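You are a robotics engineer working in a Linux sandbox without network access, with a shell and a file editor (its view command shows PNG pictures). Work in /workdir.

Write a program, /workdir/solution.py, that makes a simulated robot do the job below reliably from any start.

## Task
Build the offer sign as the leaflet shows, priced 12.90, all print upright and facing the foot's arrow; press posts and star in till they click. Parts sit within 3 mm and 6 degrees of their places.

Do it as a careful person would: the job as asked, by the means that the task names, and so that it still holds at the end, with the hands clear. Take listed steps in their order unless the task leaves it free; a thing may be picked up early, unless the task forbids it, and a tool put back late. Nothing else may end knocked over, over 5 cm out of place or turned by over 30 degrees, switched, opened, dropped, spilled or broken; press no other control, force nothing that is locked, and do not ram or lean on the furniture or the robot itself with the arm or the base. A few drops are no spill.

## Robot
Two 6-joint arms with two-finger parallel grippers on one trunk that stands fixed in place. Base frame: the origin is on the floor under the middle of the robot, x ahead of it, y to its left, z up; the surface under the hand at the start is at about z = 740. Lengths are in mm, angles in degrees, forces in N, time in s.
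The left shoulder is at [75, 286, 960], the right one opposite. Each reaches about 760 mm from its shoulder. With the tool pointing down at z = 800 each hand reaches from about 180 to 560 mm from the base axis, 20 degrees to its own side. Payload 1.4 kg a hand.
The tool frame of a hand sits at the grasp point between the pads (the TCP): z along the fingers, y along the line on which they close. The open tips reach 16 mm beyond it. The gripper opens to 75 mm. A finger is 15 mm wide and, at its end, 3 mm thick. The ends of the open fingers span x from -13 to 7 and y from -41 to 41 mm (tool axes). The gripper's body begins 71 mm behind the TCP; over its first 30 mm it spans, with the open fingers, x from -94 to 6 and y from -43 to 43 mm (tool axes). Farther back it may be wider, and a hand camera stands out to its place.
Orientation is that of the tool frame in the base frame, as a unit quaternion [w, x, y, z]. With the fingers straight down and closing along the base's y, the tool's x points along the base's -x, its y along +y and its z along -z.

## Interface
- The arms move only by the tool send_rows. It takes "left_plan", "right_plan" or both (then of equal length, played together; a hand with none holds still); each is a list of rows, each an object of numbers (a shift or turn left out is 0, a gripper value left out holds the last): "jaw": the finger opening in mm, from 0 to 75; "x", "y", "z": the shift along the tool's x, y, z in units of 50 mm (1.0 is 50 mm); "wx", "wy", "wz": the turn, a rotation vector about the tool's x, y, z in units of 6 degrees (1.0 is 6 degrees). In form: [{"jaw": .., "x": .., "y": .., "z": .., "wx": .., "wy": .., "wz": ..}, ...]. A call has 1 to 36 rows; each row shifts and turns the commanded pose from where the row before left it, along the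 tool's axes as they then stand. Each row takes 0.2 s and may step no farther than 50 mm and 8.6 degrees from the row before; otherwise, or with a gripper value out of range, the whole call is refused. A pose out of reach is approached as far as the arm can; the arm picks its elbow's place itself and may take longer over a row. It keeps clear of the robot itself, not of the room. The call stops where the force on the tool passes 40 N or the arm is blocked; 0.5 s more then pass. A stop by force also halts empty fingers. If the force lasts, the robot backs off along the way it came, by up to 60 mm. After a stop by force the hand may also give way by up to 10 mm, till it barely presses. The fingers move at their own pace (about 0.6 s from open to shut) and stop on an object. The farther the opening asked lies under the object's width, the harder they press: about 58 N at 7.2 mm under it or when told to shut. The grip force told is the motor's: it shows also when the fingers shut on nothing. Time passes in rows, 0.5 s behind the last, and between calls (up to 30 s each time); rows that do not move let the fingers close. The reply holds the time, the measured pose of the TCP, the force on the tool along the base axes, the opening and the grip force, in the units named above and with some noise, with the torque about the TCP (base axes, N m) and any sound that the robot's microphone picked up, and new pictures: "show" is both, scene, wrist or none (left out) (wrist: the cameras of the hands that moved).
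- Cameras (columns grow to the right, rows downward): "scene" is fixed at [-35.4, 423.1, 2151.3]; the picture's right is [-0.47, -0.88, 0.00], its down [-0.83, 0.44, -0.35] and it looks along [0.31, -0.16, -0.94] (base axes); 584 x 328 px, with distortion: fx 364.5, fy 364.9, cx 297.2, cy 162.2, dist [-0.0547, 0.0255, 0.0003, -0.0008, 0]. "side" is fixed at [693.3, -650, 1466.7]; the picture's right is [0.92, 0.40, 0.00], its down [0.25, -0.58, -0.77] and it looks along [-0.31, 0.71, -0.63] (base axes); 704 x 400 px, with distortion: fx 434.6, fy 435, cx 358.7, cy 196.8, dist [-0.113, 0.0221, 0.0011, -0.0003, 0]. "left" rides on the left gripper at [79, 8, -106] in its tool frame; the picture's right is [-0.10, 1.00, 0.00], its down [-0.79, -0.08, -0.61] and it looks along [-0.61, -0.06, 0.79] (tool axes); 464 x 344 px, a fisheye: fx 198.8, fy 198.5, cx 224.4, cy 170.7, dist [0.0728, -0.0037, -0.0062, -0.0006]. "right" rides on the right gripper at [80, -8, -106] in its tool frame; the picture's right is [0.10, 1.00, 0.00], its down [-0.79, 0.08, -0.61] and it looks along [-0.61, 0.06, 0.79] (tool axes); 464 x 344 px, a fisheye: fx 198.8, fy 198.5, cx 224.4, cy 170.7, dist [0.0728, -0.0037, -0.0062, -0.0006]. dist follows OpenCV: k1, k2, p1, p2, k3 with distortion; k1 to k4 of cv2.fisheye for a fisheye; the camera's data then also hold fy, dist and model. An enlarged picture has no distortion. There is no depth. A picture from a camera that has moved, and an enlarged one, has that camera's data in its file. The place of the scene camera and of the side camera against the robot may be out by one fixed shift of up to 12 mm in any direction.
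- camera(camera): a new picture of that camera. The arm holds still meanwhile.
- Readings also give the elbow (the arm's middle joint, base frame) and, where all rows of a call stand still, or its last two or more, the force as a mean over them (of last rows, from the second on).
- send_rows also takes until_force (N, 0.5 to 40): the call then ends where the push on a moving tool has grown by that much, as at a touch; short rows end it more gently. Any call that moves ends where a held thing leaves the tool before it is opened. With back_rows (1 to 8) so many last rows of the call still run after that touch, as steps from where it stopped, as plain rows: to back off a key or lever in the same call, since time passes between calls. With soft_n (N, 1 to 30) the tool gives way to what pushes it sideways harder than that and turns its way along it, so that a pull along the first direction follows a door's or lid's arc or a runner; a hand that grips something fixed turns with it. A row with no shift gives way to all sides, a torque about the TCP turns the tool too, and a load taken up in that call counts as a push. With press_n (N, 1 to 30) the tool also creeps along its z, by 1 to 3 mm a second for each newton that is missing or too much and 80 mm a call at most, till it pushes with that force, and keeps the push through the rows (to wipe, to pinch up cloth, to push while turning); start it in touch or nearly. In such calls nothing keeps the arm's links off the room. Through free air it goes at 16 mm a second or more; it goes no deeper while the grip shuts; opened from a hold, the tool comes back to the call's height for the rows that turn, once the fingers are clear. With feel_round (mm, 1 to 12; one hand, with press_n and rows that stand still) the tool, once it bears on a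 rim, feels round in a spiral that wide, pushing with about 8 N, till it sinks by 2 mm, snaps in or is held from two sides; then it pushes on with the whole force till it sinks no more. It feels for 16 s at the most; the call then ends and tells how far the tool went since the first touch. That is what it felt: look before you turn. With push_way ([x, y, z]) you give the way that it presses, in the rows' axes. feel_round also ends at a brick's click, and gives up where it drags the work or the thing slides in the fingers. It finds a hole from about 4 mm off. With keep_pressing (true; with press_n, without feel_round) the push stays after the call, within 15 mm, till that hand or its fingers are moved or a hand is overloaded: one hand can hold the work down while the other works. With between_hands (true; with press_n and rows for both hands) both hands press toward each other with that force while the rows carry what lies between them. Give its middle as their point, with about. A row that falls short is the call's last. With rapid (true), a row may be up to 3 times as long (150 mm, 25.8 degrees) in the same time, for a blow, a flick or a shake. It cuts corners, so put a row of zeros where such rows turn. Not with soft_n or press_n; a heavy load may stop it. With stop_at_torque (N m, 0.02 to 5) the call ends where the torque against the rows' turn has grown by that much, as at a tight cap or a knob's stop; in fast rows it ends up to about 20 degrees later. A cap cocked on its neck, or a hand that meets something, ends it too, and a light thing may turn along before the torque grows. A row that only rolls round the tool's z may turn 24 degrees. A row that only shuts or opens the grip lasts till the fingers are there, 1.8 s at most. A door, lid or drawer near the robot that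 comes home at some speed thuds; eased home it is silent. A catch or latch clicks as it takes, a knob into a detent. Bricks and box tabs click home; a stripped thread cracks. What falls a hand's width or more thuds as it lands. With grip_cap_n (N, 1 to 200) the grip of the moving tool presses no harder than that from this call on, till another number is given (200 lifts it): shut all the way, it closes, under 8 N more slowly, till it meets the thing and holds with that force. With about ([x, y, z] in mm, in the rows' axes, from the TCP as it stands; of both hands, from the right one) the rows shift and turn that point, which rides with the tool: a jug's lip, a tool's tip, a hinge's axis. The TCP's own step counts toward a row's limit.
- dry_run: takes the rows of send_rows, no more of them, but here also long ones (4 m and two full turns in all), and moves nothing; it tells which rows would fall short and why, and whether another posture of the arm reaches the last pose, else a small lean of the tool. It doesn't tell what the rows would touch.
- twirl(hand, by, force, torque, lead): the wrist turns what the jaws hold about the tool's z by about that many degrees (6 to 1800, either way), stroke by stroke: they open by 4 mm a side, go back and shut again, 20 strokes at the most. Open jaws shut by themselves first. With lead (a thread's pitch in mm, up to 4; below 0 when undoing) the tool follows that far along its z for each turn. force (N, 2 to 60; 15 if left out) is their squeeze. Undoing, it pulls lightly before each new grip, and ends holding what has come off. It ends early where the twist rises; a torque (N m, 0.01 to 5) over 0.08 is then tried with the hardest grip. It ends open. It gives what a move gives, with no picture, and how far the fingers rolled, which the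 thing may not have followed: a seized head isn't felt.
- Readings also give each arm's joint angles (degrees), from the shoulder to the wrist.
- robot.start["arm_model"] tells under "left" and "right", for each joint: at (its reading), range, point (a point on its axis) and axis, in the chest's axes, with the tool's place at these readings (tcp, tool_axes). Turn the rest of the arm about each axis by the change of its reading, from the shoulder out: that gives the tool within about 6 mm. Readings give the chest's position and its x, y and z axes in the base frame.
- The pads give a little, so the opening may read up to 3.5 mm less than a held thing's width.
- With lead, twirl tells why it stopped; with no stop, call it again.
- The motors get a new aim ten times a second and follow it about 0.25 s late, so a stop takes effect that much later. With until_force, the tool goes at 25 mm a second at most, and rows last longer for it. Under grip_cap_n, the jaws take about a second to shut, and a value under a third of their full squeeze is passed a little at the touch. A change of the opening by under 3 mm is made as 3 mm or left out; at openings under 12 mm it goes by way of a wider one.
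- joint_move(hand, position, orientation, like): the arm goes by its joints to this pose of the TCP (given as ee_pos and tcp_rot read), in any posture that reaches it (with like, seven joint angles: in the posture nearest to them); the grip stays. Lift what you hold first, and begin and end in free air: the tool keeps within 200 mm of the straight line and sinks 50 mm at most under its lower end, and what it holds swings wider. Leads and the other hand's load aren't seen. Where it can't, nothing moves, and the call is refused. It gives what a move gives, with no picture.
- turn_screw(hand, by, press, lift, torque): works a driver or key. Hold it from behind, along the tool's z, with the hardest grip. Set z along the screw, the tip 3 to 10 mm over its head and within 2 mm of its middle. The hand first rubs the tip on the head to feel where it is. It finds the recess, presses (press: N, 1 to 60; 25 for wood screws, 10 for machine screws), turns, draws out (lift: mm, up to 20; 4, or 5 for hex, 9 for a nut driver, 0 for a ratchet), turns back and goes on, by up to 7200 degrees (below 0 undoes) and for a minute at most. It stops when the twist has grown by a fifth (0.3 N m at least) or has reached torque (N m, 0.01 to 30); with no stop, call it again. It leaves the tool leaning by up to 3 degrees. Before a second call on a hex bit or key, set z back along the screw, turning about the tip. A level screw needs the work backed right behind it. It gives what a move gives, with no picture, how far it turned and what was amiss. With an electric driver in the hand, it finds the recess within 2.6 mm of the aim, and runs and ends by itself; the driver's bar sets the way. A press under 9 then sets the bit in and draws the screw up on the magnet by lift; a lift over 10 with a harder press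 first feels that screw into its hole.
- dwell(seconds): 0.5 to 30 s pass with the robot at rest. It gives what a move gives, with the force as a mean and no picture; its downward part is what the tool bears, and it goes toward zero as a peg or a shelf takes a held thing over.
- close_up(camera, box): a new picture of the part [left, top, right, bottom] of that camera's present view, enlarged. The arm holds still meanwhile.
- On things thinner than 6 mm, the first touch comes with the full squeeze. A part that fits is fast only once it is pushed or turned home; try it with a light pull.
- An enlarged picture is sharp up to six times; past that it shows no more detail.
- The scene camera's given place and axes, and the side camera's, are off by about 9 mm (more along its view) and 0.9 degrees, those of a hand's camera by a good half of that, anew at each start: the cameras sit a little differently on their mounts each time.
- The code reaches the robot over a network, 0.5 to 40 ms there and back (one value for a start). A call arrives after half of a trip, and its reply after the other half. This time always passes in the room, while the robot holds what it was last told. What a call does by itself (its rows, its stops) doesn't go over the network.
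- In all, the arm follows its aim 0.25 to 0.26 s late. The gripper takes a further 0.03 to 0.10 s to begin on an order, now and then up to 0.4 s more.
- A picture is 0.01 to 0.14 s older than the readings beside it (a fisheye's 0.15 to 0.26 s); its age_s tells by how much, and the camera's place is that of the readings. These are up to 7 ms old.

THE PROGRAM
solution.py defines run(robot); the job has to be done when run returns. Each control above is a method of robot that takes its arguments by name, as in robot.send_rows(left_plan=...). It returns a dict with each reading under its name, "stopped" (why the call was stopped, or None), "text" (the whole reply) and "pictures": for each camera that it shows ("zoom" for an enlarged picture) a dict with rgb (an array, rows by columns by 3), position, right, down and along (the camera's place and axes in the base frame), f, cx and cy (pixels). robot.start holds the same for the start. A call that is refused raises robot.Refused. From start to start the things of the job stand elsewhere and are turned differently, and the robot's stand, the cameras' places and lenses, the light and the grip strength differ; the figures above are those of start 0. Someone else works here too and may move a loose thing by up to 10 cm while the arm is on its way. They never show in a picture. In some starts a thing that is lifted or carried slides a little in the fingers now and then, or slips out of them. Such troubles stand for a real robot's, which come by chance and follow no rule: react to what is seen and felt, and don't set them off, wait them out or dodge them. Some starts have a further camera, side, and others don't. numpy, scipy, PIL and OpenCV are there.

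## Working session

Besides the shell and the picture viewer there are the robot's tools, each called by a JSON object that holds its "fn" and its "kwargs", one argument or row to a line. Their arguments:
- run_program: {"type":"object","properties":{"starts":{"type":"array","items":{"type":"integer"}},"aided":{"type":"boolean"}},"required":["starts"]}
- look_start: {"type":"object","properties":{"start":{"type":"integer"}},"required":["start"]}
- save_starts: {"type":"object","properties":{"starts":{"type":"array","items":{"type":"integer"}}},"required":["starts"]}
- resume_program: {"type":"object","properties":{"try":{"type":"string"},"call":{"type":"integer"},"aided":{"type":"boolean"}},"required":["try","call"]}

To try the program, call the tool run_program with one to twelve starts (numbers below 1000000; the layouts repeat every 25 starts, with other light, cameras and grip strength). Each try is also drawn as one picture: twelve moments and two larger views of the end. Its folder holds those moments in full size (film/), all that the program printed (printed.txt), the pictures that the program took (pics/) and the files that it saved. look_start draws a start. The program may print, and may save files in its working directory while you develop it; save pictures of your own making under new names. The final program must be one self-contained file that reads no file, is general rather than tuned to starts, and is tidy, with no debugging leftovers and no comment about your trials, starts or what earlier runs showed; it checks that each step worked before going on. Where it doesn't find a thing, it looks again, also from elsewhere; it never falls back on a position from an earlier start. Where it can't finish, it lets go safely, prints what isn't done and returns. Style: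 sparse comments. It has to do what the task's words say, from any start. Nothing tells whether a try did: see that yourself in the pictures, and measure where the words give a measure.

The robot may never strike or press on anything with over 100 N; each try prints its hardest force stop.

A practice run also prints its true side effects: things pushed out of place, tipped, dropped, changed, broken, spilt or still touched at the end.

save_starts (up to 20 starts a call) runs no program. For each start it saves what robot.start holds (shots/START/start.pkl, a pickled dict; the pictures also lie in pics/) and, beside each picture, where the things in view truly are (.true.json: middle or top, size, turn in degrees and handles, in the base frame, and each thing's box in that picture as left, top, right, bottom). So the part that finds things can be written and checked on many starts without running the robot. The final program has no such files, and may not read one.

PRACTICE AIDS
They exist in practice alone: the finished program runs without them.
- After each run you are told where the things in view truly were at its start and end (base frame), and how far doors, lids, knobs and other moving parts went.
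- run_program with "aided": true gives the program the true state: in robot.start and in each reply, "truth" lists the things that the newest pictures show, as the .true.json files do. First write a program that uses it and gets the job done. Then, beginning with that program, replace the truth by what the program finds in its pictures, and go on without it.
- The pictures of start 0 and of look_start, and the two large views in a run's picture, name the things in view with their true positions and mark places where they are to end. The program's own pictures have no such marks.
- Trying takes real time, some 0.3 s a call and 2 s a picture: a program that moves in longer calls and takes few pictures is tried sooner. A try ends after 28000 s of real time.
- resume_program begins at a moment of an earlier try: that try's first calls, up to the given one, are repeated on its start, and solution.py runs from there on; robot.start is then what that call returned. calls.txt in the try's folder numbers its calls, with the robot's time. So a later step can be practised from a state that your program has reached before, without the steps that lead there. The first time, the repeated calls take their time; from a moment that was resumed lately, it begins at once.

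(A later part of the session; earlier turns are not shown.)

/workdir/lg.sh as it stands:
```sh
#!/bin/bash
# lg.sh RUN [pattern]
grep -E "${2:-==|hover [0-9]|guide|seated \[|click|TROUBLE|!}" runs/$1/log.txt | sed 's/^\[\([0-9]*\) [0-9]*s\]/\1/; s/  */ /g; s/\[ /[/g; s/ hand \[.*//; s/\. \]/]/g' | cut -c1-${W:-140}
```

{"fn": "run_program", "kwargs": {
  "starts": [1,3,4,5,9,12],
  "aided": true
}}

```text
start 1: the program ran to its end; ended at 496 s after 252 calls; force stops 0; side effects: sign post1 is still touched; picture: runs/035_start1/film.png
truly, at the start (base frame, mm): sign foot middle [463.0, 50.0, 757.0], turned 78.0 degrees; name slat middle [522.0, 376.0, 769.0], turned -77.0 degrees; header slat middle [575.0, 389.0, 769.0], turned -77.0 degrees; price cassette middle [359.0, 323.0, 778.0], turned -77.0 degrees; figure nine tile middle [477.0, -215.0, 780.0], turned -87.0 degrees; figure one tile middle [484.0, -355.0, 780.0], turned -87.0 degrees; figure zero tile middle [541.0, -212.0, 780.0], turned -87.0 degrees; figure two tile middle [544.0, -281.0, 780.0], turned -87.0 degrees; top rail middle [314.0, 8.0, 749.0], turned -104.0 degrees; sign post middle [703.0, -273.0, 846.0], turned -127.0 degrees; sign post middle [751.0, -208.0, 846.0], turned -127.0 degrees; sale star middle [468.0, 363.0, 788.0], turned -77.0 degrees; figure five tile middle [481.0, -285.0, 780.0], turned -87.0 degrees; tile block middle [513.0, -283.0, 751.0], turned -87.0 degrees; figure seven tile middle [548.0, -351.0, 780.0], turned -87.0 degrees; slat block middle [522.0, 376.0, 750.0], turned -77.0 degrees
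truly, at the end (base frame, mm): sign foot middle [376.0, 70.0, 757.0], turned 81.0 degrees; name slat middle [522.0, 376.0, 769.0], turned -77.0 degrees; header slat middle [575.0, 389.0, 769.0], turned -77.0 degrees; price cassette middle [359.0, 323.0, 778.0], turned -77.0 degrees; figure nine tile middle [411.0, -220.0, 780.0], turned -96.0 degrees; figure one tile middle [395.0, -358.0, 780.0], turned -96.0 degrees; figure zero tile middle [475.0, -228.0, 780.0], turned -96.0 degrees; figure two tile middle [467.0, -297.0, 780.0], turned -96.0 degrees; top rail middle [356.0, -282.0, 749.0], turned -100.0 degrees; sign post middle [703.0, -273.0, 846.0], turned -127.0 degrees; sign post middle [379.0, -22.0, 952.0], turned -99.0 degrees; sale star middle [468.0, 363.0, 788.0], turned -77.0 degrees; figure five tile middle [403.0, -289.0, 780.0], turned -96.0 degrees; slat block middle [522.0, 376.0, 750.0], turned -77.0 degrees; tile block middle [438.0, -293.0, 751.0], turned -96.0 degrees; figure seven tile middle [459.0, -365.0, 780.0], turned -96.0 degrees
[110 239s] TROUBLE the post does not come up
[141 298s] TROUBLE the post is not where it was
[170 348s] TROUBLE the post is not where it was
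[199 398s] TROUBLE the post is not where it was
[227 448s] TROUBLE the post is not where it was
[252 496s] TROUBLE the post is not where it was
[252 496s] GAVE UP the post is not where it was

start 3: the program ran to its end; ended at 986 s after 569 calls; force stops 0; side effects: none; picture: runs/035_start3/film.png
truly, at the start (base frame, mm): sign foot middle [529.0, 158.0, 757.0], turned -24.0 degrees; name slat middle [547.0, 434.0, 769.0], turned -70.0 degrees; header slat middle [598.0, 452.0, 769.0], turned -70.0 degrees; price cassette middle [378.0, 407.0, 778.0], turned -76.0 degrees; figure nine tile middle [400.0, -184.0, 780.0], turned -79.0 degrees; figure one tile middle [427.0, -322.0, 780.0], turned -79.0 degrees; figure zero tile middle [463.0, -172.0, 780.0], turned -79.0 degrees; figure two tile middle [476.0, -241.0, 780.0], turned -79.0 degrees; top rail middle [637.0, -144.0, 749.0], turned -106.0 degrees; sign post middle [737.0, -314.0, 846.0], turned -99.0 degrees; sign post middle [749.0, -235.0, 846.0], turned -99.0 degrees; sale star middle [495.0, 415.0, 788.0], turned -70.0 degrees; figure five tile middle [413.0, -253.0, 780.0], turned -79.0 degrees; tile block middle [445.0, -247.0, 751.0], turned -79.0 degrees; figure seven tile middle [490.0, -309.0, 780.0], turned -79.0 degrees
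truly, at the end (base frame, mm): sign foot middle [378.0, 86.0, 757.0], turned -77.0 degrees; name slat middle [378.0, 87.0, 795.0], turned -77.0 degrees; header slat middle [598.0, 452.0, 769.0], turned -70.0 degrees; price cassette middle [378.0, 86.0, 854.0], turned -77.0 degrees; figure nine tile middle [400.0, -184.0, 780.0], turned -79.0 degrees; figure one tile middle [363.0, 150.0, 856.0], turned -77.0 degrees; figure zero tile middle [393.0, 21.0, 856.0], turned -77.0 degrees; figure two tile middle [374.0, 109.0, 856.0], turned -77.0 degrees; top rail middle [637.0, -144.0, 749.0], turned -106.0 degrees; sign post middle [354.0, 190.0, 851.0], turned -77.0 degrees; sign post middle [402.0, -17.0, 851.0], turned -77.0 degrees; sale star middle [495.0, 415.0, 788.0], turned -70.0 degrees; figure five tile middle [413.0, -253.0, 780.0], turned -79.0 degrees; tile block middle [445.0, -247.0, 751.0], turned -79.0 degrees; slat block middle [547.0, 434.0, 750.0], turned -70.0 degrees; end cap middle [399.0, -632.0, 751.0], turned -178.0 degrees
[114 229s] TROUBLE the right arm found no free way
[195 383s] TROUBLE the right arm was stopped: stopped in row 4 (right hand): the arm was blocked; the commanded pose is now the measured one
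[248 478s] TROUBLE the left arm was stopped: stopped in row 5 (left hand): the held thing left the tool; the commanded pose is now the measured one
[493 862s] TROUBLE the tile is not where it was
[509 888s] TROUBLE the tile is not where it was
[524 913s] TROUBLE the tile is not where it was
[539 937s] TROUBLE the tile is not where it was
[554 961s] TROUBLE the tile is not where it was
[569 986s] TROUBLE the tile is not where it was
[569 986s] GAVE UP the tile is not where it was

start 4: the program ran to its end; ended at 1563 s after 922 calls; force stops 0; side effects: none; picture: runs/035_start4/film.png
truly, at the start (base frame, mm): sign foot middle [549.0, 43.0, 757.0], turned 147.0 degrees; name slat middle [468.0, 427.0, 769.0], turned -79.0 degrees; header slat middle [522.0, 437.0, 769.0], turned -79.0 degrees; price cassette middle [287.0, 373.0, 778.0], turned -87.0 degrees; figure nine tile middle [423.0, -150.0, 780.0], turned -88.0 degrees; figure one tile middle [428.0, -290.0, 780.0], turned -88.0 degrees; figure zero tile middle [487.0, -147.0, 780.0], turned -88.0 degrees; figure two tile middle [490.0, -217.0, 780.0], turned -88.0 degrees; top rail middle [293.0, -24.0, 749.0], turned 81.0 degrees; sign post middle [662.0, -312.0, 846.0], turned -57.0 degrees; sign post middle [618.0, -244.0, 846.0], turned -57.0 degrees; sale star middle [414.0, 416.0, 788.0], turned -79.0 degrees; end cap middle [349.0, -632.0, 751.0], turned -178.0 degrees; end cap middle [409.0, -632.0, 751.0], turned -178.0 degrees; figure seven tile middle [492.0, -287.0, 780.0], turned -88.0 degrees; figure five tile middle [426.0, -220.0, 780.0], turned -88.0 degrees
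truly, at the end (base frame, mm): sign foot middle [348.0, 104.0, 757.0], turned -100.0 degrees; name slat middle [349.0, 105.0, 795.0], turned -100.0 degrees; header slat middle [349.0, 105.0, 913.0], turned -100.0 degrees; price cassette middle [348.0, 105.0, 854.0], turned -100.0 degrees; figure nine tile middle [344.0, 82.0, 856.0], turned -100.0 degrees; figure one tile middle [360.0, 171.0, 856.0], turned -100.0 degrees; figure zero tile middle [336.0, 39.0, 856.0], turned -100.0 degrees; figure two tile middle [352.0, 128.0, 856.0], turned -100.0 degrees; top rail middle [348.0, 105.0, 945.0], turned 80.0 degrees; sign post middle [368.0, 209.0, 851.0], turned 80.0 degrees; sign post middle [329.0, 0.0, 851.0], turned -101.0 degrees; sale star middle [348.0, 105.0, 983.0], turned -100.0 degrees; end cap middle [349.0, -632.0, 751.0], turned -178.0 degrees; end cap middle [409.0, -632.0, 751.0], turned -178.0 degrees; green produce roll middle [339.0, -757.0, 765.0], turned 180.0 degrees
[209 392s] TROUBLE the right arm was stopped: stopped in row 4 (right hand): the arm was blocked; the commanded pose is now the measured one
[233 431s] TROUBLE the left arm found no free way
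[689 1160s] TROUBLE the tile does not go home
[808 1357s] TROUBLE the top rail is not where it was
[922 1563s] DONE

start 5: the program ran to its end; ended at 611 s after 317 calls; force stops 0; side effects: none; picture: runs/035_start5/film.png
truly, at the start (base frame, mm): sign foot middle [340.0, 16.0, 757.0], turned 43.0 degrees; name slat middle [480.0, 297.0, 769.0], turned -100.0 degrees; header slat middle [535.0, 288.0, 769.0], turned -100.0 degrees; price cassette middle [239.0, 313.0, 778.0], turned -96.0 degrees; figure nine tile middle [307.0, -181.0, 780.0], turned -105.0 degrees; figure one tile middle [270.0, -317.0, 780.0], turned -105.0 degrees; figure zero tile middle [369.0, -198.0, 780.0], turned -105.0 degrees; figure two tile middle [350.0, -266.0, 780.0], turned -105.0 degrees; top rail middle [555.0, -90.0, 749.0], turned 100.0 degrees; sign post middle [695.0, -253.0, 846.0], turned -64.0 degrees; sign post middle [659.0, -181.0, 846.0], turned -64.0 degrees; sale star middle [426.0, 306.0, 788.0], turned -100.0 degrees; figure five tile middle [288.0, -249.0, 780.0], turned -105.0 degrees; tile block middle [319.0, -257.0, 751.0], turned -105.0 degrees; figure seven tile middle [332.0, -333.0, 780.0], turned -105.0 degrees; slat block middle [480.0, 297.0, 750.0], turned -100.0 degrees
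truly, at the end (base frame, mm): sign foot middle [346.0, 93.0, 757.0], turned -6.0 degrees; name slat middle [346.0, 93.0, 795.0], turned -6.0 degrees; header slat middle [535.0, 288.0, 769.0], turned -100.0 degrees; price cassette middle [347.0, 93.0, 854.0], turned -5.0 degrees; figure nine tile middle [307.0, -181.0, 780.0], turned -105.0 degrees; figure one tile middle [270.0, -317.0, 780.0], turned -105.0 degrees; figure zero tile middle [369.0, -198.0, 780.0], turned -105.0 degrees; figure two tile middle [350.0, -266.0, 780.0], turned -105.0 degrees; top rail middle [555.0, -90.0, 749.0], turned 100.0 degrees; sign post middle [241.0, 104.0, 851.0], turned -6.0 degrees; sign post middle [452.0, 83.0, 851.0], turned -6.0 degrees; sale star middle [426.0, 306.0, 788.0], turned -100.0 degrees; figure seven tile middle [332.0, -333.0, 780.0], turned -105.0 degrees; figure five tile middle [288.0, -249.0, 780.0], turned -105.0 degrees; end cap middle [299.0, -682.0, 751.0], turned -178.0 degrees; tile block middle [319.0, -257.0, 751.0], turned -105.0 degrees
[278 538s] TROUBLE no hand can bring the price cassette to its seat
[289 566s] TROUBLE no hand can bring the price cassette to its seat
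[296 577s] TROUBLE no hand can bring the price cassette to its seat
[303 589s] TROUBLE no hand can bring the price cassette to its seat
[310 600s] TROUBLE no hand can bring the price cassette to its seat
[317 612s] TROUBLE no hand can bring the price cassette to its seat
[317 612s] GAVE UP no hand can bring the price cassette to its seat

start 9: the program ran to its end; ended at 1014 s after 562 calls; force stops 0; side effects: sign one is still touched; sign one does not stay where it was left; picture: runs/035_start9/film.png
truly, at the start (base frame, mm): sign foot middle [540.0, 65.0, 757.0], turned 58.0 degrees; name slat middle [478.0, 427.0, 769.0], turned -65.0 degrees; header slat middle [528.0, 450.0, 769.0], turned -65.0 degrees; price cassette middle [304.0, 296.0, 778.0], turned -84.0 degrees; figure nine tile middle [400.0, -184.0, 780.0], turned -62.0 degrees; figure one tile middle [465.0, -308.0, 780.0], turned -62.0 degrees; figure zero tile middle [457.0, -154.0, 780.0], turned -62.0 degrees; figure two tile middle [490.0, -216.0, 780.0], turned -62.0 degrees; top rail middle [385.0, 120.0, 749.0], turned -91.0 degrees; sign post middle [748.0, -204.0, 846.0], turned -58.0 degrees; sign post middle [705.0, -137.0, 846.0], turned -58.0 degrees; sale star middle [428.0, 404.0, 788.0], turned -65.0 degrees; figure five tile middle [433.0, -246.0, 780.0], turned -62.0 degrees; tile block middle [461.0, -231.0, 751.0], turned -62.0 degrees; figure seven tile middle [522.0, -278.0, 780.0], turned -62.0 degrees; slat block middle [478.0, 427.0, 750.0], turned -65.0 degrees
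truly, at the end (base frame, mm): sign foot middle [389.0, 66.0, 757.0], turned 79.0 degrees; name slat middle [395.0, 64.0, 795.0], turned 83.0 degrees; header slat middle [528.0, 450.0, 769.0], turned -65.0 degrees; price cassette middle [325.0, 56.0, 761.0], turned 72.0 degrees; figure nine tile middle [400.0, -184.0, 780.0], turned -62.0 degrees; figure one tile middle [376.0, 3.0, 929.0], turned 78.0 degrees; figure zero tile middle [457.0, -154.0, 780.0], turned -62.0 degrees; figure two tile middle [490.0, -216.0, 780.0], turned -62.0 degrees; top rail middle [364.0, 363.0, 749.0], turned -60.0 degrees; sign post middle [514.0, 387.0, 769.0], turned -156.0 degrees; sign post middle [410.0, 170.0, 851.0], turned -101.0 degrees; sale star middle [428.0, 404.0, 788.0], turned -65.0 degrees; figure five tile middle [433.0, -246.0, 780.0], turned -62.0 degrees; tile block middle [461.0, -231.0, 751.0], turned -62.0 degrees; figure seven tile middle [522.0, -278.0, 780.0], turned -62.0 degrees; slat block middle [478.0, 427.0, 750.0], turned -65.0 degrees
[137 280s] TROUBLE the right arm found no free way
[183 373s] TROUBLE the right arm was stopped: out of reach
[187 377s] TROUBLE the right arm was stopped: out of reach
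[237 472s] TROUBLE the name slat is not where it was
[455 772s] TROUBLE the foot is not where it was
[479 823s] TROUBLE the foot is not where it was
[499 870s] TROUBLE the foot is not where it was
[520 918s] TROUBLE the foot is not where it was
[541 967s] TROUBLE the foot is not where it was
[562 1014s] TROUBLE the foot is not where it was
[562 1014s] GAVE UP the foot is not where it was

start 12: the program ran to its end; ended at 143 s after 72 calls; force stops 0; side effects: none; picture: runs/035_start12/film.png
truly, at the start (base frame, mm): sign foot middle [723.0, -119.0, 757.0], turned 173.0 degrees; name slat middle [495.0, 272.0, 769.0], turned -85.0 degrees; header slat middle [550.0, 278.0, 769.0], turned -85.0 degrees; price cassette middle [376.0, 324.0, 778.0], turned -95.0 degrees; figure nine tile middle [385.0, -121.0, 780.0], turned -89.0 degrees; figure one tile middle [388.0, -261.0, 780.0], turned -89.0 degrees; figure zero tile middle [449.0, -120.0, 780.0], turned -89.0 degrees; figure two tile middle [450.0, -190.0, 780.0], turned -89.0 degrees; top rail middle [399.0, 44.0, 749.0], turned 173.0 degrees; sign post middle [590.0, -434.0, 846.0], turned -64.0 degrees; sign post middle [555.0, -362.0, 846.0], turned -64.0 degrees; sale star middle [441.0, 267.0, 788.0], turned -85.0 degrees; figure five tile middle [386.0, -191.0, 780.0], turned -89.0 degrees; tile block middle [418.0, -191.0, 751.0], turned -89.0 degrees; figure seven tile middle [452.0, -260.0, 780.0], turned -89.0 degrees; slat block middle [495.0, 272.0, 750.0], turned -85.0 degrees
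truly, at the end (base frame, mm): sign foot middle [723.0, -119.0, 757.0], turned 173.0 degrees; name slat middle [495.0, 272.0, 769.0], turned -85.0 degrees; header slat middle [550.0, 278.0, 769.0], turned -85.0 degrees; price cassette middle [376.0, 324.0, 778.0], turned -95.0 degrees; figure nine tile middle [385.0, -121.0, 780.0], turned -89.0 degrees; figure one tile middle [388.0, -261.0, 780.0], turned -89.0 degrees; figure zero tile middle [449.0, -120.0, 780.0], turned -89.0 degrees; figure two tile middle [450.0, -190.0, 780.0], turned -89.0 degrees; top rail middle [399.0, 44.0, 749.0], turned 173.0 degrees; sign post middle [590.0, -434.0, 846.0], turned -64.0 degrees; sign post middle [555.0, -362.0, 846.0], turned -64.0 degrees; sale star middle [441.0, 267.0, 788.0], turned -85.0 degrees; end cap middle [349.0, -732.0, 751.0], turned -178.0 degrees
[47 106s] TROUBLE the left arm was stopped: stopped in row 6 (left hand): the arm was blocked; the commanded pose is now the measured one
[49 114s] TROUBLE the left arm was stopped: stopped in row 36 (left hand): the arm was blocked; the commanded pose is now the measured one
[51 116s] TROUBLE the left arm was stopped: stopped in row 3 (left hand): the arm was blocked; the commanded pose is now the measured one
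[58 123s] TROUBLE the left arm was stopped: stopped in row 4 (left hand): the arm was blocked; the commanded pose is now the measured one
[60 124s] TROUBLE the left arm was stopped: stopped in row 3 (left hand): the arm was blocked; the commanded pose is now the measured one
[72 143s] TROUBLE the left arm was stopped: stopped in row 5 (left hand): the arm was blocked; the commanded pose is now the measured one
[72 143s] GAVE UP the left arm was stopped: stopped in row 5 (left hand): the arm was blocked; the commanded pose is now the measured one
```

```bash
cd /workdir; cat src/f_cell.py src/h_job.py
```

```text
# ---------------------------------------------------------------- the work place: pictures, clearance, routes

def lens_curve(lens):
    """Distances from the axis in a pinhole picture and, for each, in this camera's own."""
    k = lens['dist']
    if lens.get('model') == 'fisheye':
        t = np.linspace(0, 1.45, 300)
        return np.tan(t), t * np.polyval([k[3], k[2], k[1], k[0], 1], t ** 2)
    r = np.linspace(0, 1.2, 300)
    return r, r * np.polyval([k[1], k[0], 1], r ** 2)


def rescale(xy, source, target):
    r = np.linalg.norm(xy, axis=-1, keepdims=True) + 1e-9
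    return xy / r * np.interp(r, source, target)


def zoom_box(lens, points, least):
    """The box of the camera's picture whose enlargement shows these points (in the camera's axes)."""
    xy = np.clip(points[:, :2] / np.maximum(points[:, 2:], 10), -1.5, 1.5)
    middle, half = (xy.max(0) + xy.min(0)) / 2, np.maximum(np.ptp(xy, axis=0) / 2, least)
    want = np.array([middle - half, middle + half])
    straight, bent = lens_curve(lens)
    centre, size = np.array([lens['cx'], lens['cy']]), np.array(lens['rgb'].shape[1::-1])
    box = rescale(want, straight, bent)
    for _ in range(6):
        got = rescale(np.array(list(itertools.product(*box.T))), bent, straight)
        box = box + rescale(want, straight, bent) - rescale(np.array([got.min(0), got.max(0)]), straight, bent)
    low, high = box * lens['f'] + centre
    low = np.clip(np.floor(low), 0, size - 12)
    return [int(v) for v in (*low, *np.clip(np.ceil(high), low + 12, size))]


def around(point, radius):
    return np.asarray(point, float) + radius * np.r_[np.eye(3), -np.eye(3)]


def outline(*frames):
    return np.concatenate([apply(f.pose, np.concatenate(f.shape.corners)) for f in frames])


def box_gap(P, M, boxes):
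    local = apply(inv(M), P).astype(np.float32)
    gaps = []
    for middle, half in boxes:
        x, y, z = (np.abs(local - middle.astype(np.float32)) - half.astype(np.float32)).T
        outside = np.sqrt(np.maximum(x, 0) ** 2 + np.maximum(y, 0) ** 2 + np.maximum(z, 0) ** 2)
        gaps.append(outside + np.minimum(np.maximum(np.maximum(x, y), z), 0))
    return np.min(gaps, axis=0)


def gaps(P, r, things, reach=60, floor=TABLE):
    """For each set of balls, the room between them and the table and things; the larger balls get a wider berth."""
    points = P.reshape(-1, 3).astype(np.float32)
    gap = points[:, 2] - floor
    for thing in things:
        corners = outline(thing)
        near = np.flatnonzero(np.all((points > corners.min(0) - reach - 50) & (points < corners.max(0) + reach + 50), axis=1))
        if len(near):
            gap[near] = np.minimum(gap[near], box_gap(points[near], thing.pose, thing.shape.boxes))
    return np.minimum((gap.reshape(P.shape[:-1]) - np.where(r > 12.5, r * 1.2, r)).min(-1), reach)


def hand_gaps(poses, opening, things, least=0):
    balls = hand_beads(opening)
    balls = balls[balls[:, 3] > least]
    return gaps(spread(poses, balls), balls[:, 3], things, 15)


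def apart(P, r, Q, s):
    """For each set of balls, the least gap to any of the other sets."""
    mine, theirs = [(radii > 7) | (np.arange(len(radii)) % 6 == 0) for radii in (r, s)]
    between = cdist(P[:, mine].reshape(-1, 3), Q[:, theirs].reshape(-1, 3)) - np.tile(s[theirs], len(Q))
    return (between.min(1).reshape(len(P), -1) - r[mine]).min(1) - 12


STAND = Frame('stand', np.eye(4), Shape().block(-130, 164, -500, 500, 600, 861).block(-130, 125, -400, 400, 861, 895)
              .block(-200, 10, -70, 70, 895, 1800))
PARK, LOADED_PARK = np.array([[85, -12, 112, 77, 0, 0], [92, -12, 85, 82, 0, 0]])


class Cell:
    """The robot and what is known to stand round it."""

    def __init__(self, robot):
        self.robot, self.belief, self.things, self.clicks = robot, Belief(), [], 0
        self.rng = np.random.default_rng(1)
        self.left, self.right = self.arms = Arm(self, 'left'), Arm(self, 'right')
        self.lens = robot.start['pictures']['scene']
        self.camera = Frame('scene', camera_pose(self.lens))
        self.belief.loosen(self.camera, (9, 9, 12, 0.9, 0.9, 0.9))

    def call(self, name, **arguments):
        reply = getattr(self.robot, name)(**arguments)
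        if 'left_ee_pos' in reply:
            for arm in self.arms:
                arm.read(reply)
        self.clicks += any(sound in str(reply.get('heard')) for sound in ('snap', 'click'))
        return reply

    def other(self, arm):
        return self.left if arm is self.right else self.right

    def hands(self):
        return [f for arm in self.arms for f in (arm.hand, *arm.fingers)]

    def family(self, thing):
        return [thing] + [t for t in self.things if thing in t.chain()[1:]]

    def without(self, *things):
        return [t for t in self.things if t not in things]

    def picture(self, eye, points):
        """An enlarged view of these points, from a hand's camera or (with the cell as eye) from the scene camera."""
        box = zoom_box(eye.lens, apply(inv(eye.camera.pose), points), 0.08 if eye is self else 0.17)
        return View(self.call('close_up', camera=eye.camera.name, box=box)['pictures']['zoom'], eye.camera)

    def fit(self, jobs, tries=500):
        return Fit(self.belief, jobs, self.things + self.hands(), tries)

    def clearance(self, arm, q, opening=None, load=None, things=None, alone=False):
        """For each posture, the room round the arm and its load; alone: once the other arm is parked."""
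        P, r = arm.balls(q, opening, load)
        gap = gaps(P, r, (self.without(arm.held) if things is None else things) + [STAND])
        upper, hand = arm.links(np.atleast_2d(q))[1], (r > 12.5) & (r < 35)
        spine = np.concatenate([spread(upper, beads((0, 0, 0), (0, 0, 180), 30)), upper[:, None, :3, 3] - [0, 0, 40]], axis=1)
        gap = np.minimum(gap, (np.linalg.norm(P[:, hand, None] - spine[:, None], axis=-1).min(2) - r[hand]).min(1) - 50)
        other = self.other(arm)
        if alone:
            return np.minimum(gap, apart(P, r, *other.balls(PARK * other.mirror, shoulder=True)))
        return np.minimum(gap, apart(*arm.balls(q, opening, load, True), *other.balls(other.q, shoulder=True)))

    def route(self, arm, goal, opening=None, margin=22):
        """Postures that lead to the goal clear of everything, or None."""
        def space(q):
            return self.clearance(arm, q, opening, arm.load())

        def distance(a, b):
            return np.linalg.norm((a - b) * [7, 7, 5, 3, 3, 2], axis=-1)

        ends = np.array([arm.q, goal])
        tight = np.minimum(space(ends), margin) - 1.5
        if tight[1] < -6 or room(goal) < -5:
            return None

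        def free(a, b):
            q = np.linspace(a, b, int(distance(a, b) / 14) + 2)
            return np.all(space(q) > np.minimum((tight[:, None] + 0.15 * distance(q, ends[:, None])).min(0), margin))

        if free(*ends):
            return [goal]
        hands = arm.links(ends)[-1]
        raised = np.concatenate([arm.posture(shift(z=z) @ hands) for z in (30, 60, 100, 150)])
        for count in (150, 500):
            mix = self.rng.uniform(0, 1, (count, 1))
            loose = ends[0] * mix + ends[1] * (1 - mix) + self.rng.normal([0, -14, -4, -8, 0, 0], [14, 18, 18, 22, 18, 18], (count, 6))
            loose = np.clip(loose, LOW, HIGH)
            nodes = np.r_[ends, raised[room(raised) > -1], loose[space(loose) > margin]]
            cost, checked = distance(nodes[:, None], nodes) + 30, set()
            for _ in range(count):
                previous = dijkstra(cost, indices=1, return_predecessors=True)[1]
                path = [0]
                while path[-1] not in (1, -9999):
                    path.append(previous[path[-1]])
                if path[-1] != 1:
                    break
                for a, b in zip(path, path[1:]):
                    if (a, b) not in checked and not free(nodes[a], nodes[b]):
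                        cost[a, b] = cost[b, a] = 0
                        break
                    checked.add((a, b))
                else:
                    return list(nodes[path[1:]])
        return None

    def travel(self, arm, goal, jaw=None):
        arm.resync()
        path = self.route(arm, goal, None if jaw is None else max(jaw, arm.opening))
        if path is None:
            raise Trouble(f'the {arm.side} arm found no free way')
        arm.follow(path, jaw=jaw, rest=2)

    def glide(self, arm, G, speed=14.0, **options):
        """Moves the hand straight to a pose."""
        here = arm.hand.pose
        count = int(norm(delta(here, G)) / 8) + 1
        path = arm.posture(np.array([blend(here, G, t) for t in np.arange(1, count + 1) / count]))
        arm.follow(np.clip(path, LOW - 2, HIGH + 2), speed, **options)

    def settle(self, arm, G, tolerance=1.0, point=(0, 0, 0), tries=8):
        """Nudges the joints until a point of the hand lies where it does at G; tells how far off it stays."""
        for attempt in range(tries + 1):
            miss = norm((apply(G, point) - apply(arm.hand.pose, point)) * [1, 1, 0.6])
            change = arm.posture(G) - arm.q
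            if (miss < tolerance and np.abs(change[3:]).max() < 1.0) or attempt == tries:
                return miss
            hang = arm.hang(arm.q)
            lead = arm.lead() - hang
            slack = np.sign(change) * np.clip(0.7 * FRICTION - np.sign(change) * lead, 0, 1.2 * FRICTION)
            arm.send([arm.q + hang + np.clip(lead + 0.7 * change + slack * (np.abs(change) > 0.2), -2.5, 2.5)])

    def park(self, arm):
        goal = (LOADED_PARK if arm.held else PARK) * arm.mirror
        if np.abs(arm.q - goal).max() > 5:
            self.travel(arm, goal)

    def viewpoints(self, arm, points, ways, busy=None):
        """Postures, the best first, in which the camera sees the points from about one of these directions.

        busy: postures that the other arm is going to take."""
        middle, count = (points.max(0) + points.min(0)) / 2, 12000
        ways = np.array(ways) / np.linalg.norm(ways, axis=1)[:, None]
        d = ways[self.rng.integers(len(ways), size=count)] + self.rng.normal(0, 0.5, (count, 3))
        d /= np.linalg.norm(d, axis=1)[:, None]
        stretch, askance = self.rng.uniform(1, 2.4, count), self.rng.uniform(-35, 35, count)
        side = cross(d, self.rng.normal(size=(count, 3)))
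        side /= np.linalg.norm(side, axis=1)[:, None]
        C = np.tile(np.eye(4), (count, 1, 1))
        C[:, :3] = np.dstack([side, cross(side, d), -d, middle + d * stretch[:, None] * max(140, 0.7 * norm(np.ptp(points, axis=0)))])
        q = arm.posture(C @ spin(0, self.rng.uniform(-36, -12, count)) @ spin(1, askance) @ inv(arm.camera.local))
        merit = (d @ ways.T).max(1) - 0.2 * stretch - (askance / 90) ** 2 - np.abs(q - arm.q).sum(1) / 2000
        order = np.array([k for k in np.argsort(-merit) if room(q[k]) > 3 and d[k, 2] > 0.1], int)
        other, safe = self.other(arm), []
        Q, s = other.balls(other.q if busy is None else np.vstack([other.q, busy]), load=other.load(), shoulder=True)
        while len(order) and len(safe) < 30:
            batch, order = order[:80], order[80:]
            gap = self.clearance(arm, q[batch], load=arm.load(), alone=True)
            gap = np.minimum(gap, apart(*arm.balls(q[batch], shoulder=True), Q, s))
            merit[batch] -= np.maximum(60 - gap, 0) / 100
            safe += list(batch[gap > 32])
        for k in safe:
            eye = C[k, :3, 3]
            length = np.linalg.norm(points - eye, axis=1)
            depth = cast(eye, (points - eye) / length[:, None], self.things + [other.hand, *other.fingers])[0]
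            blocked = (cdist(np.linspace(eye, middle, 12), Q[0][s > 16]) - s[s > 16]).min() < 5
            merit[k] -= 0.7 * np.mean(depth < length - 25) + blocked
        return list(q[sorted(safe, key=lambda k: -merit[k])])

    def face(self, arm, points, ways, busy=None):
        """Takes the arm to a viewpoint, if it finds one."""
        for q in self.viewpoints(arm, points, ways, busy)[:3]:
            if self.route(arm, q):
                self.travel(arm, q)
                return True
        return False
# ---------------------------------------------------------------- keeping track of the things

PRICE = '1290'
NAME_Z, CASSETTE_Z, HEADER_Z, RAIL_Z = 34.0, 76.0, 152.0, SOCKET_FLOOR + POST_TOP
POCKET_FLOOR, SLOT_FLOOR = CASSETTE_Z + 8, RAIL_Z + 6
SURVEY = np.array([[-4, -9, 106, 63, 0, 0], [-30, 14, 72, 74, 14, 55], [-8, 3, 89, 72, -18, -58], [-36, 14, 80, 50, 0, -3]])
BANDS = ((-520, -60), (-150, 300), (200, 660))
UNKNOWN = Frame('unknown', shift(z=TABLE), Shape().block(180, 900, -600, 700, 0, 215))
LOOSE, SEATED = np.array([1, 1, 0, 0, 0, 0.3]), np.array([0.4, 0.4, 0.3, 0.8, 0.5, 0.4])


class Stock(Cell):
    def __init__(self, robot):
        super().__init__(robot)
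        self.leaflet, self.foot = Frame('leaflet', np.eye(4), LEAFLET), Frame('foot', np.eye(4), FOOT)
        self.rail, self.cassette = Frame('top rail', np.eye(4), RAIL), Frame('price cassette', np.eye(4), CASSETTE)
        slats, tiles, posts = self.blocks = [Frame(name + ' block', np.eye(4), shape) for name, shape in
                                             (('slat', SLAT_BLOCK), ('tile', TILE_BLOCK), ('post', POST_BLOCK))]
        self.name, self.header, self.star = [Frame(name, shift(0, y, 8), shape, slats) for name, y, shape in
                                             (('name slat', 0, NAME), ('header slat', 55, HEADER), ('star', -55, STAR))]
        self.tiles = [Frame('tile', shift(x, y, 8), TILE, tiles) for y in (-32, 32) for x in (-70, 0, 70)]
        self.posts = [Frame('post', shift(x, 0, 8), POST, posts) for x in (-40, 40)]
        self.missing = [self.leaflet, self.foot, *self.blocks, self.rail, self.cassette,
                        self.name, self.header, self.star, *self.tiles, *self.posts]
        for part in self.missing[7:]:
            self.belief.loosen(part, SEATED)
        self.things, self.table, self.seats, self.steps = [UNKNOWN], None, {}, []

    def overview(self):
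        for arm in self.arms:
            self.park(arm)
        return [self.picture(self, np.array(list(itertools.product((180, 880), band, (TABLE, TABLE + 60))))) for band in BANDS]

    def panorama(self, arm):
        return self.picture(arm, apply(arm.camera.pose, [(-110, -110, 100), (110, 30, 100)]))

    def search(self, views):
        """Looks in these views for the things that are missing."""
        plan = Plan(views, self.hands())
        for thing in [t for t in self.missing if t.parent is None]:
            family = [t for t in self.missing if thing in t.chain()]
            found = plan.find(family, [t for t in self.without(UNKNOWN) if t.parent is None])
            if found is not None:
                either_way = thing in (self.cassette, self.rail, *self.blocks[1:])
                thing.local = found @ turn(z=180) if either_way and found[0, 1] < 0 else found
                self.belief.loosen(thing, 40 * LOOSE, keep=0)
                self.things, self.missing = self.things + family, [t for t in self.missing if t not in family]
        if not self.missing:
            self.things = self.without(UNKNOWN)
        fit = self.fit([(view, self.without(UNKNOWN)) for view in views], tries=0)
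        fit.accept()
        trace(fit, 'search')

    def tour(self, arm):
        """Lets a hand's camera see the table from several postures, which also shows where the hand truly is."""
        for q in SURVEY * arm.mirror:
            if self.route(arm, q):
                self.travel(arm, q)
                view = self.panorama(arm)
                fit = self.fit([(view, self.without(UNKNOWN))], 1500)
                trace(fit, 'tour')
                fit.accept() if fit.support(*self.things) > 0.3 else fit.undo()
                if self.missing:
                    self.search([view])
        self.park(arm)

    def survey(self):
        views = self.overview()
        self.search(views)
        for arm in self.arms:
            view = self.picture(arm, apply(arm.hand.pose, [(5, 62, -50), (5, -62, -50), (-30, 0, 35)]))
            fit = self.fit([(view, arm.fingers)], 1500)
            trace(fit, 'mount')
            fit.accept()
            self.tour(arm)
        if self.missing:
            raise Trouble('not found: ' + ', '.join(t.name for t in self.missing))
        self.table = Plan(views, self.hands()).table()

    def take_stock(self):
        """Looks the table over, and searches anew for whatever has been moved."""
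        views = self.overview()
        fit = self.fit([(view, self.things) for view in views], tries=0)
        trace(fit, 'stock')
        moved = [t for t in self.things if t.parent is None and fit.weakest(t) < 0.3]
        if not moved:
            return fit.accept()
        fit.undo()
        before = {t: planar(t.pose) for t in moved}
        self.missing = [part for thing in moved for part in self.family(thing)]
        self.things = self.without(*self.missing) + [UNKNOWN]
        try:
            self.search(views)
            for arm in self.arms:
                if self.missing and not arm.held:
                    self.tour(arm)
        finally:
            log('stock', [(t.name, t in self.missing, planar(t.pose) - p) for t, p in before.items()])
            self.things, self.missing = self.without(UNKNOWN) + self.missing, []

    def read_tiles(self):
        """Which tile shows which figure."""
        block, figures = self.blocks[1], {}
        points = outline(*self.tiles)
        for way in ((0, -1, 1), (0.5, -1, 1.5), (-0.5, -1, 0.8)):
            for arm in sorted(self.arms, key=lambda arm: norm(arm.base[:3, 3] - block.pose[:3, 3])):
                if self.face(arm, points, [block.pose[:3, :3] @ way]):
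                    view = self.picture(arm, points)
                    fit = self.fit([(view, self.family(block))])
                    trace(fit, 'tiles')
                    fit.accept()
                    figures.update({read_figure(view, tile.pose): tile for tile in self.tiles})
                    self.park(arm)
                    break
            if set(PRICE) <= set(figures):
                return figures
        raise Trouble('the figures of the price were not all found')

    def list_steps(self, figures):
        def both(x, z):
            return [shift(x, 0, z), shift(x, 0, z) @ turn(z=180)]

        sockets = both(-SOCKET_X, SOCKET_FLOOR) + both(SOCKET_X, SOCKET_FLOOR)
        built = [Frame('foot', flat(0, 0, 0), FOOT)] + [Frame('post', flat(0, 0, 0) @ seat, POST) for seat in sockets[::2]]
        self.steps = [Step(post, POST_KIND, sockets, SOCKET_TOP, there) for post, there in zip(self.posts, (built[:1], built))]
        listed = [(self.name, SLAT_KIND, [shift(z=NAME_Z)], RAIL_Z), (self.cassette, CASSETTE_KIND, [shift(z=CASSETTE_Z)], RAIL_Z)]
        listed += [(figures[PRICE[k]], TILE_KIND, [shift(POCKETS[k], 0, POCKET_FLOOR)], CASSETTE_Z + 24) for k in (0, 3, 1, 2)]
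        listed += [(self.header, SLAT_KIND, [shift(z=HEADER_Z)], RAIL_Z), (self.rail, RAIL_KIND, both(0, RAIL_Z), RAIL_Z + 12),
                   (self.star, STAR_KIND, [shift(z=SLOT_FLOOR)], RAIL_Z + 18)]
        for part, kind, seats, mouth in listed:
            self.steps.append(Step(part, kind, seats, mouth, built))
            built = built + [Frame(part.name, flat(0, 0, 0) @ seats[0], part.shape)]
```

```bash
cd /workdir; cat src/e_arm.py; W=170 ./lg.sh 035_start12 '.' | tail -40
```

```text
# ---------------------------------------------------------------- the arms

LINKS = [((0, 0, 0), 2), ((20, 0, 0), 1), ((0, 0, 264), 1), ((-60, 0, 245), 1), ((0, 0, 74), 0), ((0, 0, 0), 2)]
GRASP_POINT = shift(44, 0, 166.5)
LOW, HIGH = np.array([-100, -70, 24, -85, -84, -115]), np.array([100, 110, 160, 85, 84, 115])
STIFFNESS = np.array([80, 80, 80, 10, 10, 10]) * DEG
FRICTION = np.array([0.3, 0.75, 0.45, 0.5, 0.5, 0.35])
GIVE = np.array([0.08, 0.09, 0.05, 0.06, 0.06, 0.06])  # the share of a joint's strain that the motor does not read
JOINT_DOUBT = (0.5, 1.0, 1.0, 2.5, 1.6, 3.0)
PLAY = np.array([1.0, 1.0, 1.0, 0.3, 0.3, 0.25])


def spin(axis, angles):
    M = np.tile(np.eye(4), np.shape(angles) + (1, 1))
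    i, j = (axis + 1) % 3, (axis + 2) % 3
    M[..., i, i] = M[..., j, j] = np.cos(angles * DEG)
    M[..., j, i], M[..., i, j] = np.sin(angles * DEG), -np.sin(angles * DEG)
    return M


def forward(base, q):
    """The poses of the six links and of the tool, for one posture or many."""
    poses = [base]
    for k, (offset, axis) in enumerate(LINKS):
        poses.append(poses[-1] @ shift(*offset) @ spin(axis, q[..., k]))
    return poses[1:] + [poses[-1] @ GRASP_POINT]


def inverse(base, G):
    """The posture for one tool pose or many; out of reach, the elbow comes out below its range."""
    W = inv(base) @ G @ inv(GRASP_POINT)
    heading = np.arctan2(W[..., 1, 3], W[..., 0, 3]) / DEG
    W = spin(2, -heading) @ W
    lean = np.arctan2(W[..., 0, 2], W[..., 2, 2]) % (2 * np.pi)
    out, up = W[..., 0, 3] - 20 - 74 * np.sin(lean), W[..., 2, 3] - 74 * np.cos(lean)
    upper, lower = 264, np.hypot(60, 245)
    bend = np.arccos(np.clip((out ** 2 + up ** 2 - upper ** 2 - lower ** 2) / (2 * upper * lower), -1, 1))
    shoulder = np.arctan2(out, up) - np.arctan2(lower * np.sin(bend), upper + lower * np.cos(bend))
    elbow = bend + np.arctan2(60, 245)
    wrist = lean - shoulder - elbow, -np.arcsin(W[..., 1, 2]), np.arctan2(W[..., 1, 0], W[..., 1, 1])
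    return np.stack([heading * DEG, shoulder, elbow, *wrist], axis=-1) / DEG


def sag(q):
    """How far the joints give under the arm's weight beyond what the motors read."""
    a = q * DEG
    lean = a[..., 1:4].sum(-1)
    return np.stack([0 * lean, 0.65 * np.sin(a[..., 1]), 0 * lean, 0.85 * np.sin(lean),
                     0.3 * np.sin(a[..., 4]) * np.cos(lean), 0 * lean], axis=-1)


def room(q):
    """Degrees left to the nearest joint limit."""
    return np.minimum(q - LOW, HIGH - q).min(-1)


def beads(a, b, radius, gap=None):
    count = int(np.ceil(norm(np.subtract(b, a)) / (gap or radius))) + 1
    return np.c_[np.linspace(a, b, count), np.full(count, radius)]


@functools.lru_cache(64)
def hand_beads(opening):
    """Balls that fill the hand, in the tool's axes."""
    rows = [(14, -8, 1.8), (8, -12, 2.2), (1, -17, 2.8), (-7, -24, 3.5), (-16, -32, 5), (-27, -44, 7.5), (-40, -66, 10.5), (-54, -92, 13)]
    balls = [beads((-44, 0, -105), (-44, 0, -165), 31), beads((-82, 0, -100), (-82, 0, -115), 17),
             beads((0, 0, -118), (75, 0, -118), 9, 14), [(88, 4, -118, 19), (88, -4, -118, 19)]]
    for side in (1, -1):
        for z, back, r in rows:
            y = side * (opening / 2 + r + np.clip(-z / 9 - 1, 0, 3))
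            balls.append(beads((5.5 - r, y, z), (back + r, y, z), r, max(1.5 * r, 5.5)))
        for y in np.linspace(6, max(opening / 2 + 10, 28), 3):
            balls.append(beads((-9, side * y, -77), (-79, side * y, -77), 17, 24))
    return np.concatenate(balls)


SHOULDER = beads((0, 0, 0), (0, 0, 90), 48)
LINK_BEADS = {1: beads((0, 0, 130), (0, 0, 264), 44), 2: beads((-45, 0, 20), (-60, 0, 245), 42),
              3: np.array([(0, 0, 30, 45), (-45, 0, 45, 36), (-50, 0, 74, 38)], float)}


@functools.cache
def part_beads(shape):
    balls = []
    for middle, half in shape.boxes:
        r = min(half.min(), 12)
        axes = [np.linspace(r - h, h - r, int(np.ceil((h - r) / 7)) + 1) for h in half]
        balls += [(*(middle + p), r) for p in itertools.product(*axes)]
    return np.array(balls)


def read_pose(reply, side):
    w, x, y, z = reply[side + '_tcp_rot']
    return pose(reply[side + '_ee_pos'], Rotation.from_quat([x, y, z, w]).as_matrix())


def camera_pose(picture):
    axes = np.array([picture['right'], picture['down'], picture['along']], float).T
    return pose(picture['position'], Rotation.from_matrix(axes).as_matrix())


class Arm:
    """One arm: its readings, the chain of frames that tells where the hand truly is, and its motion."""

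    def __init__(self, cell, side):
        self.cell, self.side, self.held, self.weight = cell, side, None, 0.0
        self.mirror = np.array([1, 1, 1, 1, 1, 1] if side == 'left' else [-1, 1, 1, 1, -1, -1])
        start, belief = cell.robot.start, cell.belief
        chest = pose(start['chest position'], np.array(start['chest axes'], float).T)
        self.base = chest @ shift(*start['arm_model'][side]['point'][0][:2])
        self.root, self.joints = Frame('root', self.base), []
        belief.loosen(self.root, (11, 5, 5, 0, 0, 0))
        for (offset, axis), doubt in zip(LINKS, JOINT_DOUBT):
            self.joints.append(Frame('joint', shift(*offset), parent=([self.root] + self.joints)[-1]))
            belief.loosen(self.joints[-1], np.eye(6)[3 + axis] * doubt)
        self.hand = Frame('hand', GRASP_POINT, PALM, self.joints[-1])
        self.fingers = [Frame('finger', np.eye(4), shape, self.hand) for shape in FINGERS]
        self.aim = read_pose(start, side)
        self.lens = start['pictures'][side]
        self.camera = Frame(side, inv(self.aim) @ camera_pose(self.lens), parent=self.hand)
        belief.loosen(self.camera, (4, 4, 4, 0.4, 0.4, 0.4))
        self.q, self.angles, self.bias, self.lost = np.zeros(6), np.zeros(6), np.zeros(6), True
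        self.read(start)

    def read(self, reply):
        self.reading = read_pose(reply, self.side)
        self.opening, self.force = reply[self.side + '_gripper_width'], np.array(reply[self.side + '_ft_force'])
        q = inverse(self.base, self.reading)
        travel = max(np.abs(q - self.q).max() - 0.25, 0)
        self.q = q
        angles = q + sag(q) - (0 if self.lost else GIVE * (self.lead() - self.bias))
        for joint, (_, axis), change in zip(self.joints, LINKS, angles - self.angles):
            joint.local = joint.local @ spin(axis, change)
        self.angles = angles
        keep = np.exp(-travel / 20)
        self.hand.local = blend(GRASP_POINT, self.hand.local, keep)
        self.cell.belief.loosen(self.hand, PLAY * np.sqrt(1 - keep ** 2), keep)
        for finger, side in zip(self.fingers, (1, -1)):
            finger.local = shift(y=side * self.opening / 2)

    def offsets(self):
        return np.array([rotvec(joint.local[:3, :3] @ spin(axis, -angle)[:3, :3])[axis]
                         for joint, (_, axis), angle in zip(self.joints, LINKS, self.q + sag(self.q))])

    def links(self, q):
        poses = forward(self.root.local, q + sag(q) + self.offsets())
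        return poses[:6] + [poses[5] @ self.hand.local]

    def posture(self, G):
        """The readings at which the hand truly lies at G."""
        q = inverse(self.root.local, G @ inv(self.hand.local) @ GRASP_POINT) - self.offsets()
        return q - sag(q)

    def balls(self, q, opening=None, load=None, shoulder=False):
        """Middles and radii of balls that fill the arm, and a load (shape, pose in the hand), in each posture."""
        groups = {**LINK_BEADS, 6: hand_beads(self.opening if opening is None else opening)}
        if shoulder:
            groups[1] = np.r_[SHOULDER, groups[1]]
        if load:
            balls = part_beads(load[0])
            groups[6] = np.r_[groups[6], np.c_[apply(load[1], balls[:, :3]), balls[:, 3]]]
        links = self.links(np.atleast_2d(q))
        middles = [spread(links[k], balls) for k, balls in groups.items()]
        return np.concatenate(middles, axis=1).astype(np.float32), np.concatenate([b[:, 3] for b in groups.values()])

    def load(self):
        return (self.held.shape, self.held.local) if self.held else None

    def lead(self):
        return inverse(self.base, self.aim) - self.q

    def strain(self, force, point, torque=(0, 0, 0), q=None):
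        """How far the aim must lead each joint for the hand to exert a force at a point."""
        links = self.links(self.q if q is None else q)
        return np.stack([(M[..., :3, axis] * (cross(point - M[..., :3, 3], np.asarray(force, float)) / 1000 + torque)).sum(-1)
                         for M, (_, axis) in zip(links, LINKS)], axis=-1) / STIFFNESS

    def hang(self, q):
        """How far the aim must lead for the arm and its load to rest in a posture."""
        if not self.weight:
            return self.bias
        middle = spread(self.links(q)[-1] @ self.held.local, self.held.shape.boxes[0][0][None])[..., 0, :]
        return self.bias + self.strain(self.weight * EZ, middle, q=q)

    def resync(self):
        """Rows go on from the commanded pose; a joint move to where the hand is makes that pose known."""
        self.aim = forward(self.base, np.clip(self.q + self.hang(self.q), LOW - 2, HIGH + 2))[-1]
        x, y, z, w = Rotation.from_matrix(self.aim[:3, :3]).as_quat()
        try:
            self.cell.call('joint_move', hand=self.side, position=self.aim[:3, 3].tolist(), orientation=[w, x, y, z])
        except self.cell.robot.Refused:
            self.aim = self.reading
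        self.lost = False

    def send(self, aims, jaw=None):
        """Plays joint aims, one to a row."""
        if self.lost:
            self.resync()
        rows, units = [], np.array([50, 50, 50, 6, 6, 6])
        for goal in forward(self.base, np.clip(aims, LOW - [0, 0, 2.5, 2.5, 2.5, 2.5], HIGH + 2.5))[-1]:
            d = delta(self.aim, goal)
            for left in range(int(max(norm(d[:3]) / 48, norm(d[3:]) / 8.3)) + 1, 0, -1):
                d = np.round(delta(self.aim, goal) / left / units, 3)
                rows.append(dict(zip(('x', 'y', 'z', 'wx', 'wy', 'wz'), d.tolist())))
                self.aim = self.aim @ nudge(d * units)
        if jaw is not None:
            rows[0]['jaw'] = float(jaw)
        for k in range(0, len(rows), 36):
            reply = self.cell.call('send_rows', **{self.side + '_plan': rows[k:k + 36]})
            short = max(map(float, re.findall(r'short by ([\d.]+) mm', reply['text'])), default=0)
            self.lost = bool(reply['stopped']) or short > 0
            if reply['stopped'] or short > 15 or 'the other arm' in reply['text']:
                raise Trouble(f"the {self.side} arm was stopped: {reply['stopped'] or 'out of reach'}")

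    def hold(self, rows=1, jaw=None):
        self.send([self.q + self.lead()] * rows, jaw)

    def play(self, points, strains=0, rest=1, jaw=None):
        """Goes through joint readings, one to a row; the aim leads by the joints' friction and by these strains."""
        leads = [np.clip(self.lead() - self.hang(self.q), -FRICTION, FRICTION)]
        for change in np.diff(points, axis=0, prepend=[self.q]):
            leads.append(np.clip(leads[-1] + 3 * change, -FRICTION, FRICTION))
        aims = list(points + self.hang(points) + leads[1:] + strains)
        self.send(aims + aims[-1:] * rest, jaw)
        return leads[-1]

    def follow(self, path, speed=32.0, rest=1, jaw=None, free=True):
        """Goes through joint readings, easing in and out; in free air it learns how far the joints hang."""
        Q = np.vstack([self.q, path])
        Q = np.concatenate([np.linspace(a, b, 2 + int(np.abs(b - a).max()))[k > 0:] for k, (a, b) in enumerate(zip(Q, Q[1:]))])
        tips = forward(self.base, Q)[-1][:, :3, 3]
        lengths = np.maximum(np.linalg.norm(np.diff(tips, axis=0), axis=1), 5 * np.abs(np.diff(Q, axis=0)).max(1))
        way = np.r_[0, np.cumsum(lengths + 1e-6)]
        count = int(way[-1] / speed + np.sqrt(way[-1] / 12)) + 1
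        pace = np.minimum(np.minimum(np.arange(count) + 1, count - np.arange(count)), 4)
        points = np.stack([np.interp(np.cumsum(pace) / pace.sum() * way[-1], way, Q[:, k]) for k in range(6)], axis=1)
        lead = self.play(points, 0, rest, jaw)
        moved = free * (np.abs(lead) > 0.99 * FRICTION) & (np.abs(Q[-1] - Q[0]) > 1.5)
        self.bias = np.clip(self.bias + np.clip(0.5 * (Q[-1] - self.q), -1, 1) * moved, -4, 4)

    def bear(self, strain, rows=3, rest=1):
        """Brings the aim's lead to this strain, from where the joints now stand."""
        aims = list(np.linspace(self.q + self.lead(), self.q + self.hang(self.q) + strain, rows + 1)[1:])
        self.send(aims + aims[-1:] * rest)

    def relax(self):
        self.bear(0, 2 + int(np.abs(self.lead()).max() / 4))
        self.bear(0, 1)
29 fit#11 tour d2.3 leaf 49/49 foot 78/76 slatb 66/66 names 41/41 heads 50/50 tileb 78/78 tile 55/55 tile 67/67 tile 48/48 tile 63/63 top 85/85 pricc 26/26
32 fit#12 tour d2.6 foot 74/72 tileb 80/80 tile 67/67 tile 52/52 tile 65/59 tile 68/68 tile 67/67 postb 72/72 post 50/50 post 44/44
35 fit#13 tour d1.4 leaf 53/53 foot 77/75 slatb 83/78 names 53/53 heads 57/57 star 31/31 tileb 76/76 tile 70/70 tile 51/51 top 88/88 pricc 23/23
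40 fit#14 tiles d1.9 tileb 88/88 tile 72/63 tile 71/70 tile 66/60 tile 54/44 tile 63/63 tile 56/49
45 fit#15 stock d1.6 foot 73/65 tileb 70/44 tile 55/55 tile 59/59 tile 35/35 tile 43/43 tile 58/58 tile 51/51 postb 64/64 post 51/51 post 54/54 top 68/68 leaf 84/84 slatb
45 foot goal [312.5 85. -90]
45 rail to [460. 500. 0.] left 22.196628537072474
47 ! send_rows stopped in row 6 (left hand): the arm was blocked; the commanded pose is now the measured one ['the left forearm leant on something, up to 25 N', 'stops so
47 TROUBLE the left arm was stopped: stopped in row 6 (left hand): the arm was blocked; the commanded pose is now the measured one
48 ! joint_move None ['stops so far: 1']
49 ! send_rows stopped in row 36 (left hand): the arm was blocked; the commanded pose is now the measured one ['the left forearm leant on something, up to 11 N', 'stops s
49 TROUBLE the left arm was stopped: stopped in row 36 (left hand): the arm was blocked; the commanded pose is now the measured one
50 ! joint_move None ['stops so far: 2']
51 ! send_rows stopped in row 3 (left hand): the arm was blocked; the commanded pose is now the measured one ['the left forearm leant on something, up to 15 N', 'stops so
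51 TROUBLE the left arm was stopped: stopped in row 3 (left hand): the arm was blocked; the commanded pose is now the measured one
52 ! joint_move None ['stops so far: 3']
53 ! send_rows None ['stops so far: 3']
54 ! send_rows None ['stops so far: 3']
55 ! send_rows None ['stops so far: 3']
56 ! send_rows None ['stops so far: 3']
57 ! joint_move None ['stops so far: 3']
58 ! send_rows stopped in row 4 (left hand): the arm was blocked; the commanded pose is now the measured one ['the left forearm leant on something, up to 13 N', 'stops so
58 TROUBLE the left arm was stopped: stopped in row 4 (left hand): the arm was blocked; the commanded pose is now the measured one
59 ! joint_move None ['stops so far: 4']
60 ! send_rows stopped in row 3 (left hand): the arm was blocked; the commanded pose is now the measured one ['the left forearm leant on something, up to 20 N', 'stops so
60 TROUBLE the left arm was stopped: stopped in row 3 (left hand): the arm was blocked; the commanded pose is now the measured one
61 ! joint_move None ['stops so far: 5']
62 ! send_rows None ['stops so far: 5']
63 ! send_rows None ['stops so far: 5']
64 ! send_rows None ['stops so far: 5']
65 ! send_rows None ['stops so far: 5']
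66 ! joint_move None ['stops so far: 5']
67 ! send_rows None ['the left forearm leant on something, up to 6 N', 'stops so far: 5']
70 fit#18 stock d1.3 foot 74/64 tileb 71/46 tile 55/55 tile 60/60 tile 38/38 tile 45/45 tile 57/57 tile 51/51 postb 63/63 post 52/52 post 52/52 top 68/68 leaf 85/85 slatb
70 foot goal [312.5 85. -90]
70 rail to [460. 500. 0.] left 22.19856654193332
71 ! joint_move None ['stops so far: 5']
72 ! send_rows stopped in row 5 (left hand): the arm was blocked; the commanded pose is now the measured one ['the left forearm leant on something, up to 16 N', 'stops so
72 TROUBLE the left arm was stopped: stopped in row 5 (left hand): the arm was blocked; the commanded pose is now the measured one
72 GAVE UP the left arm was stopped: stopped in row 5 (left hand): the arm was blocked; the commanded pose is now the measured one
```

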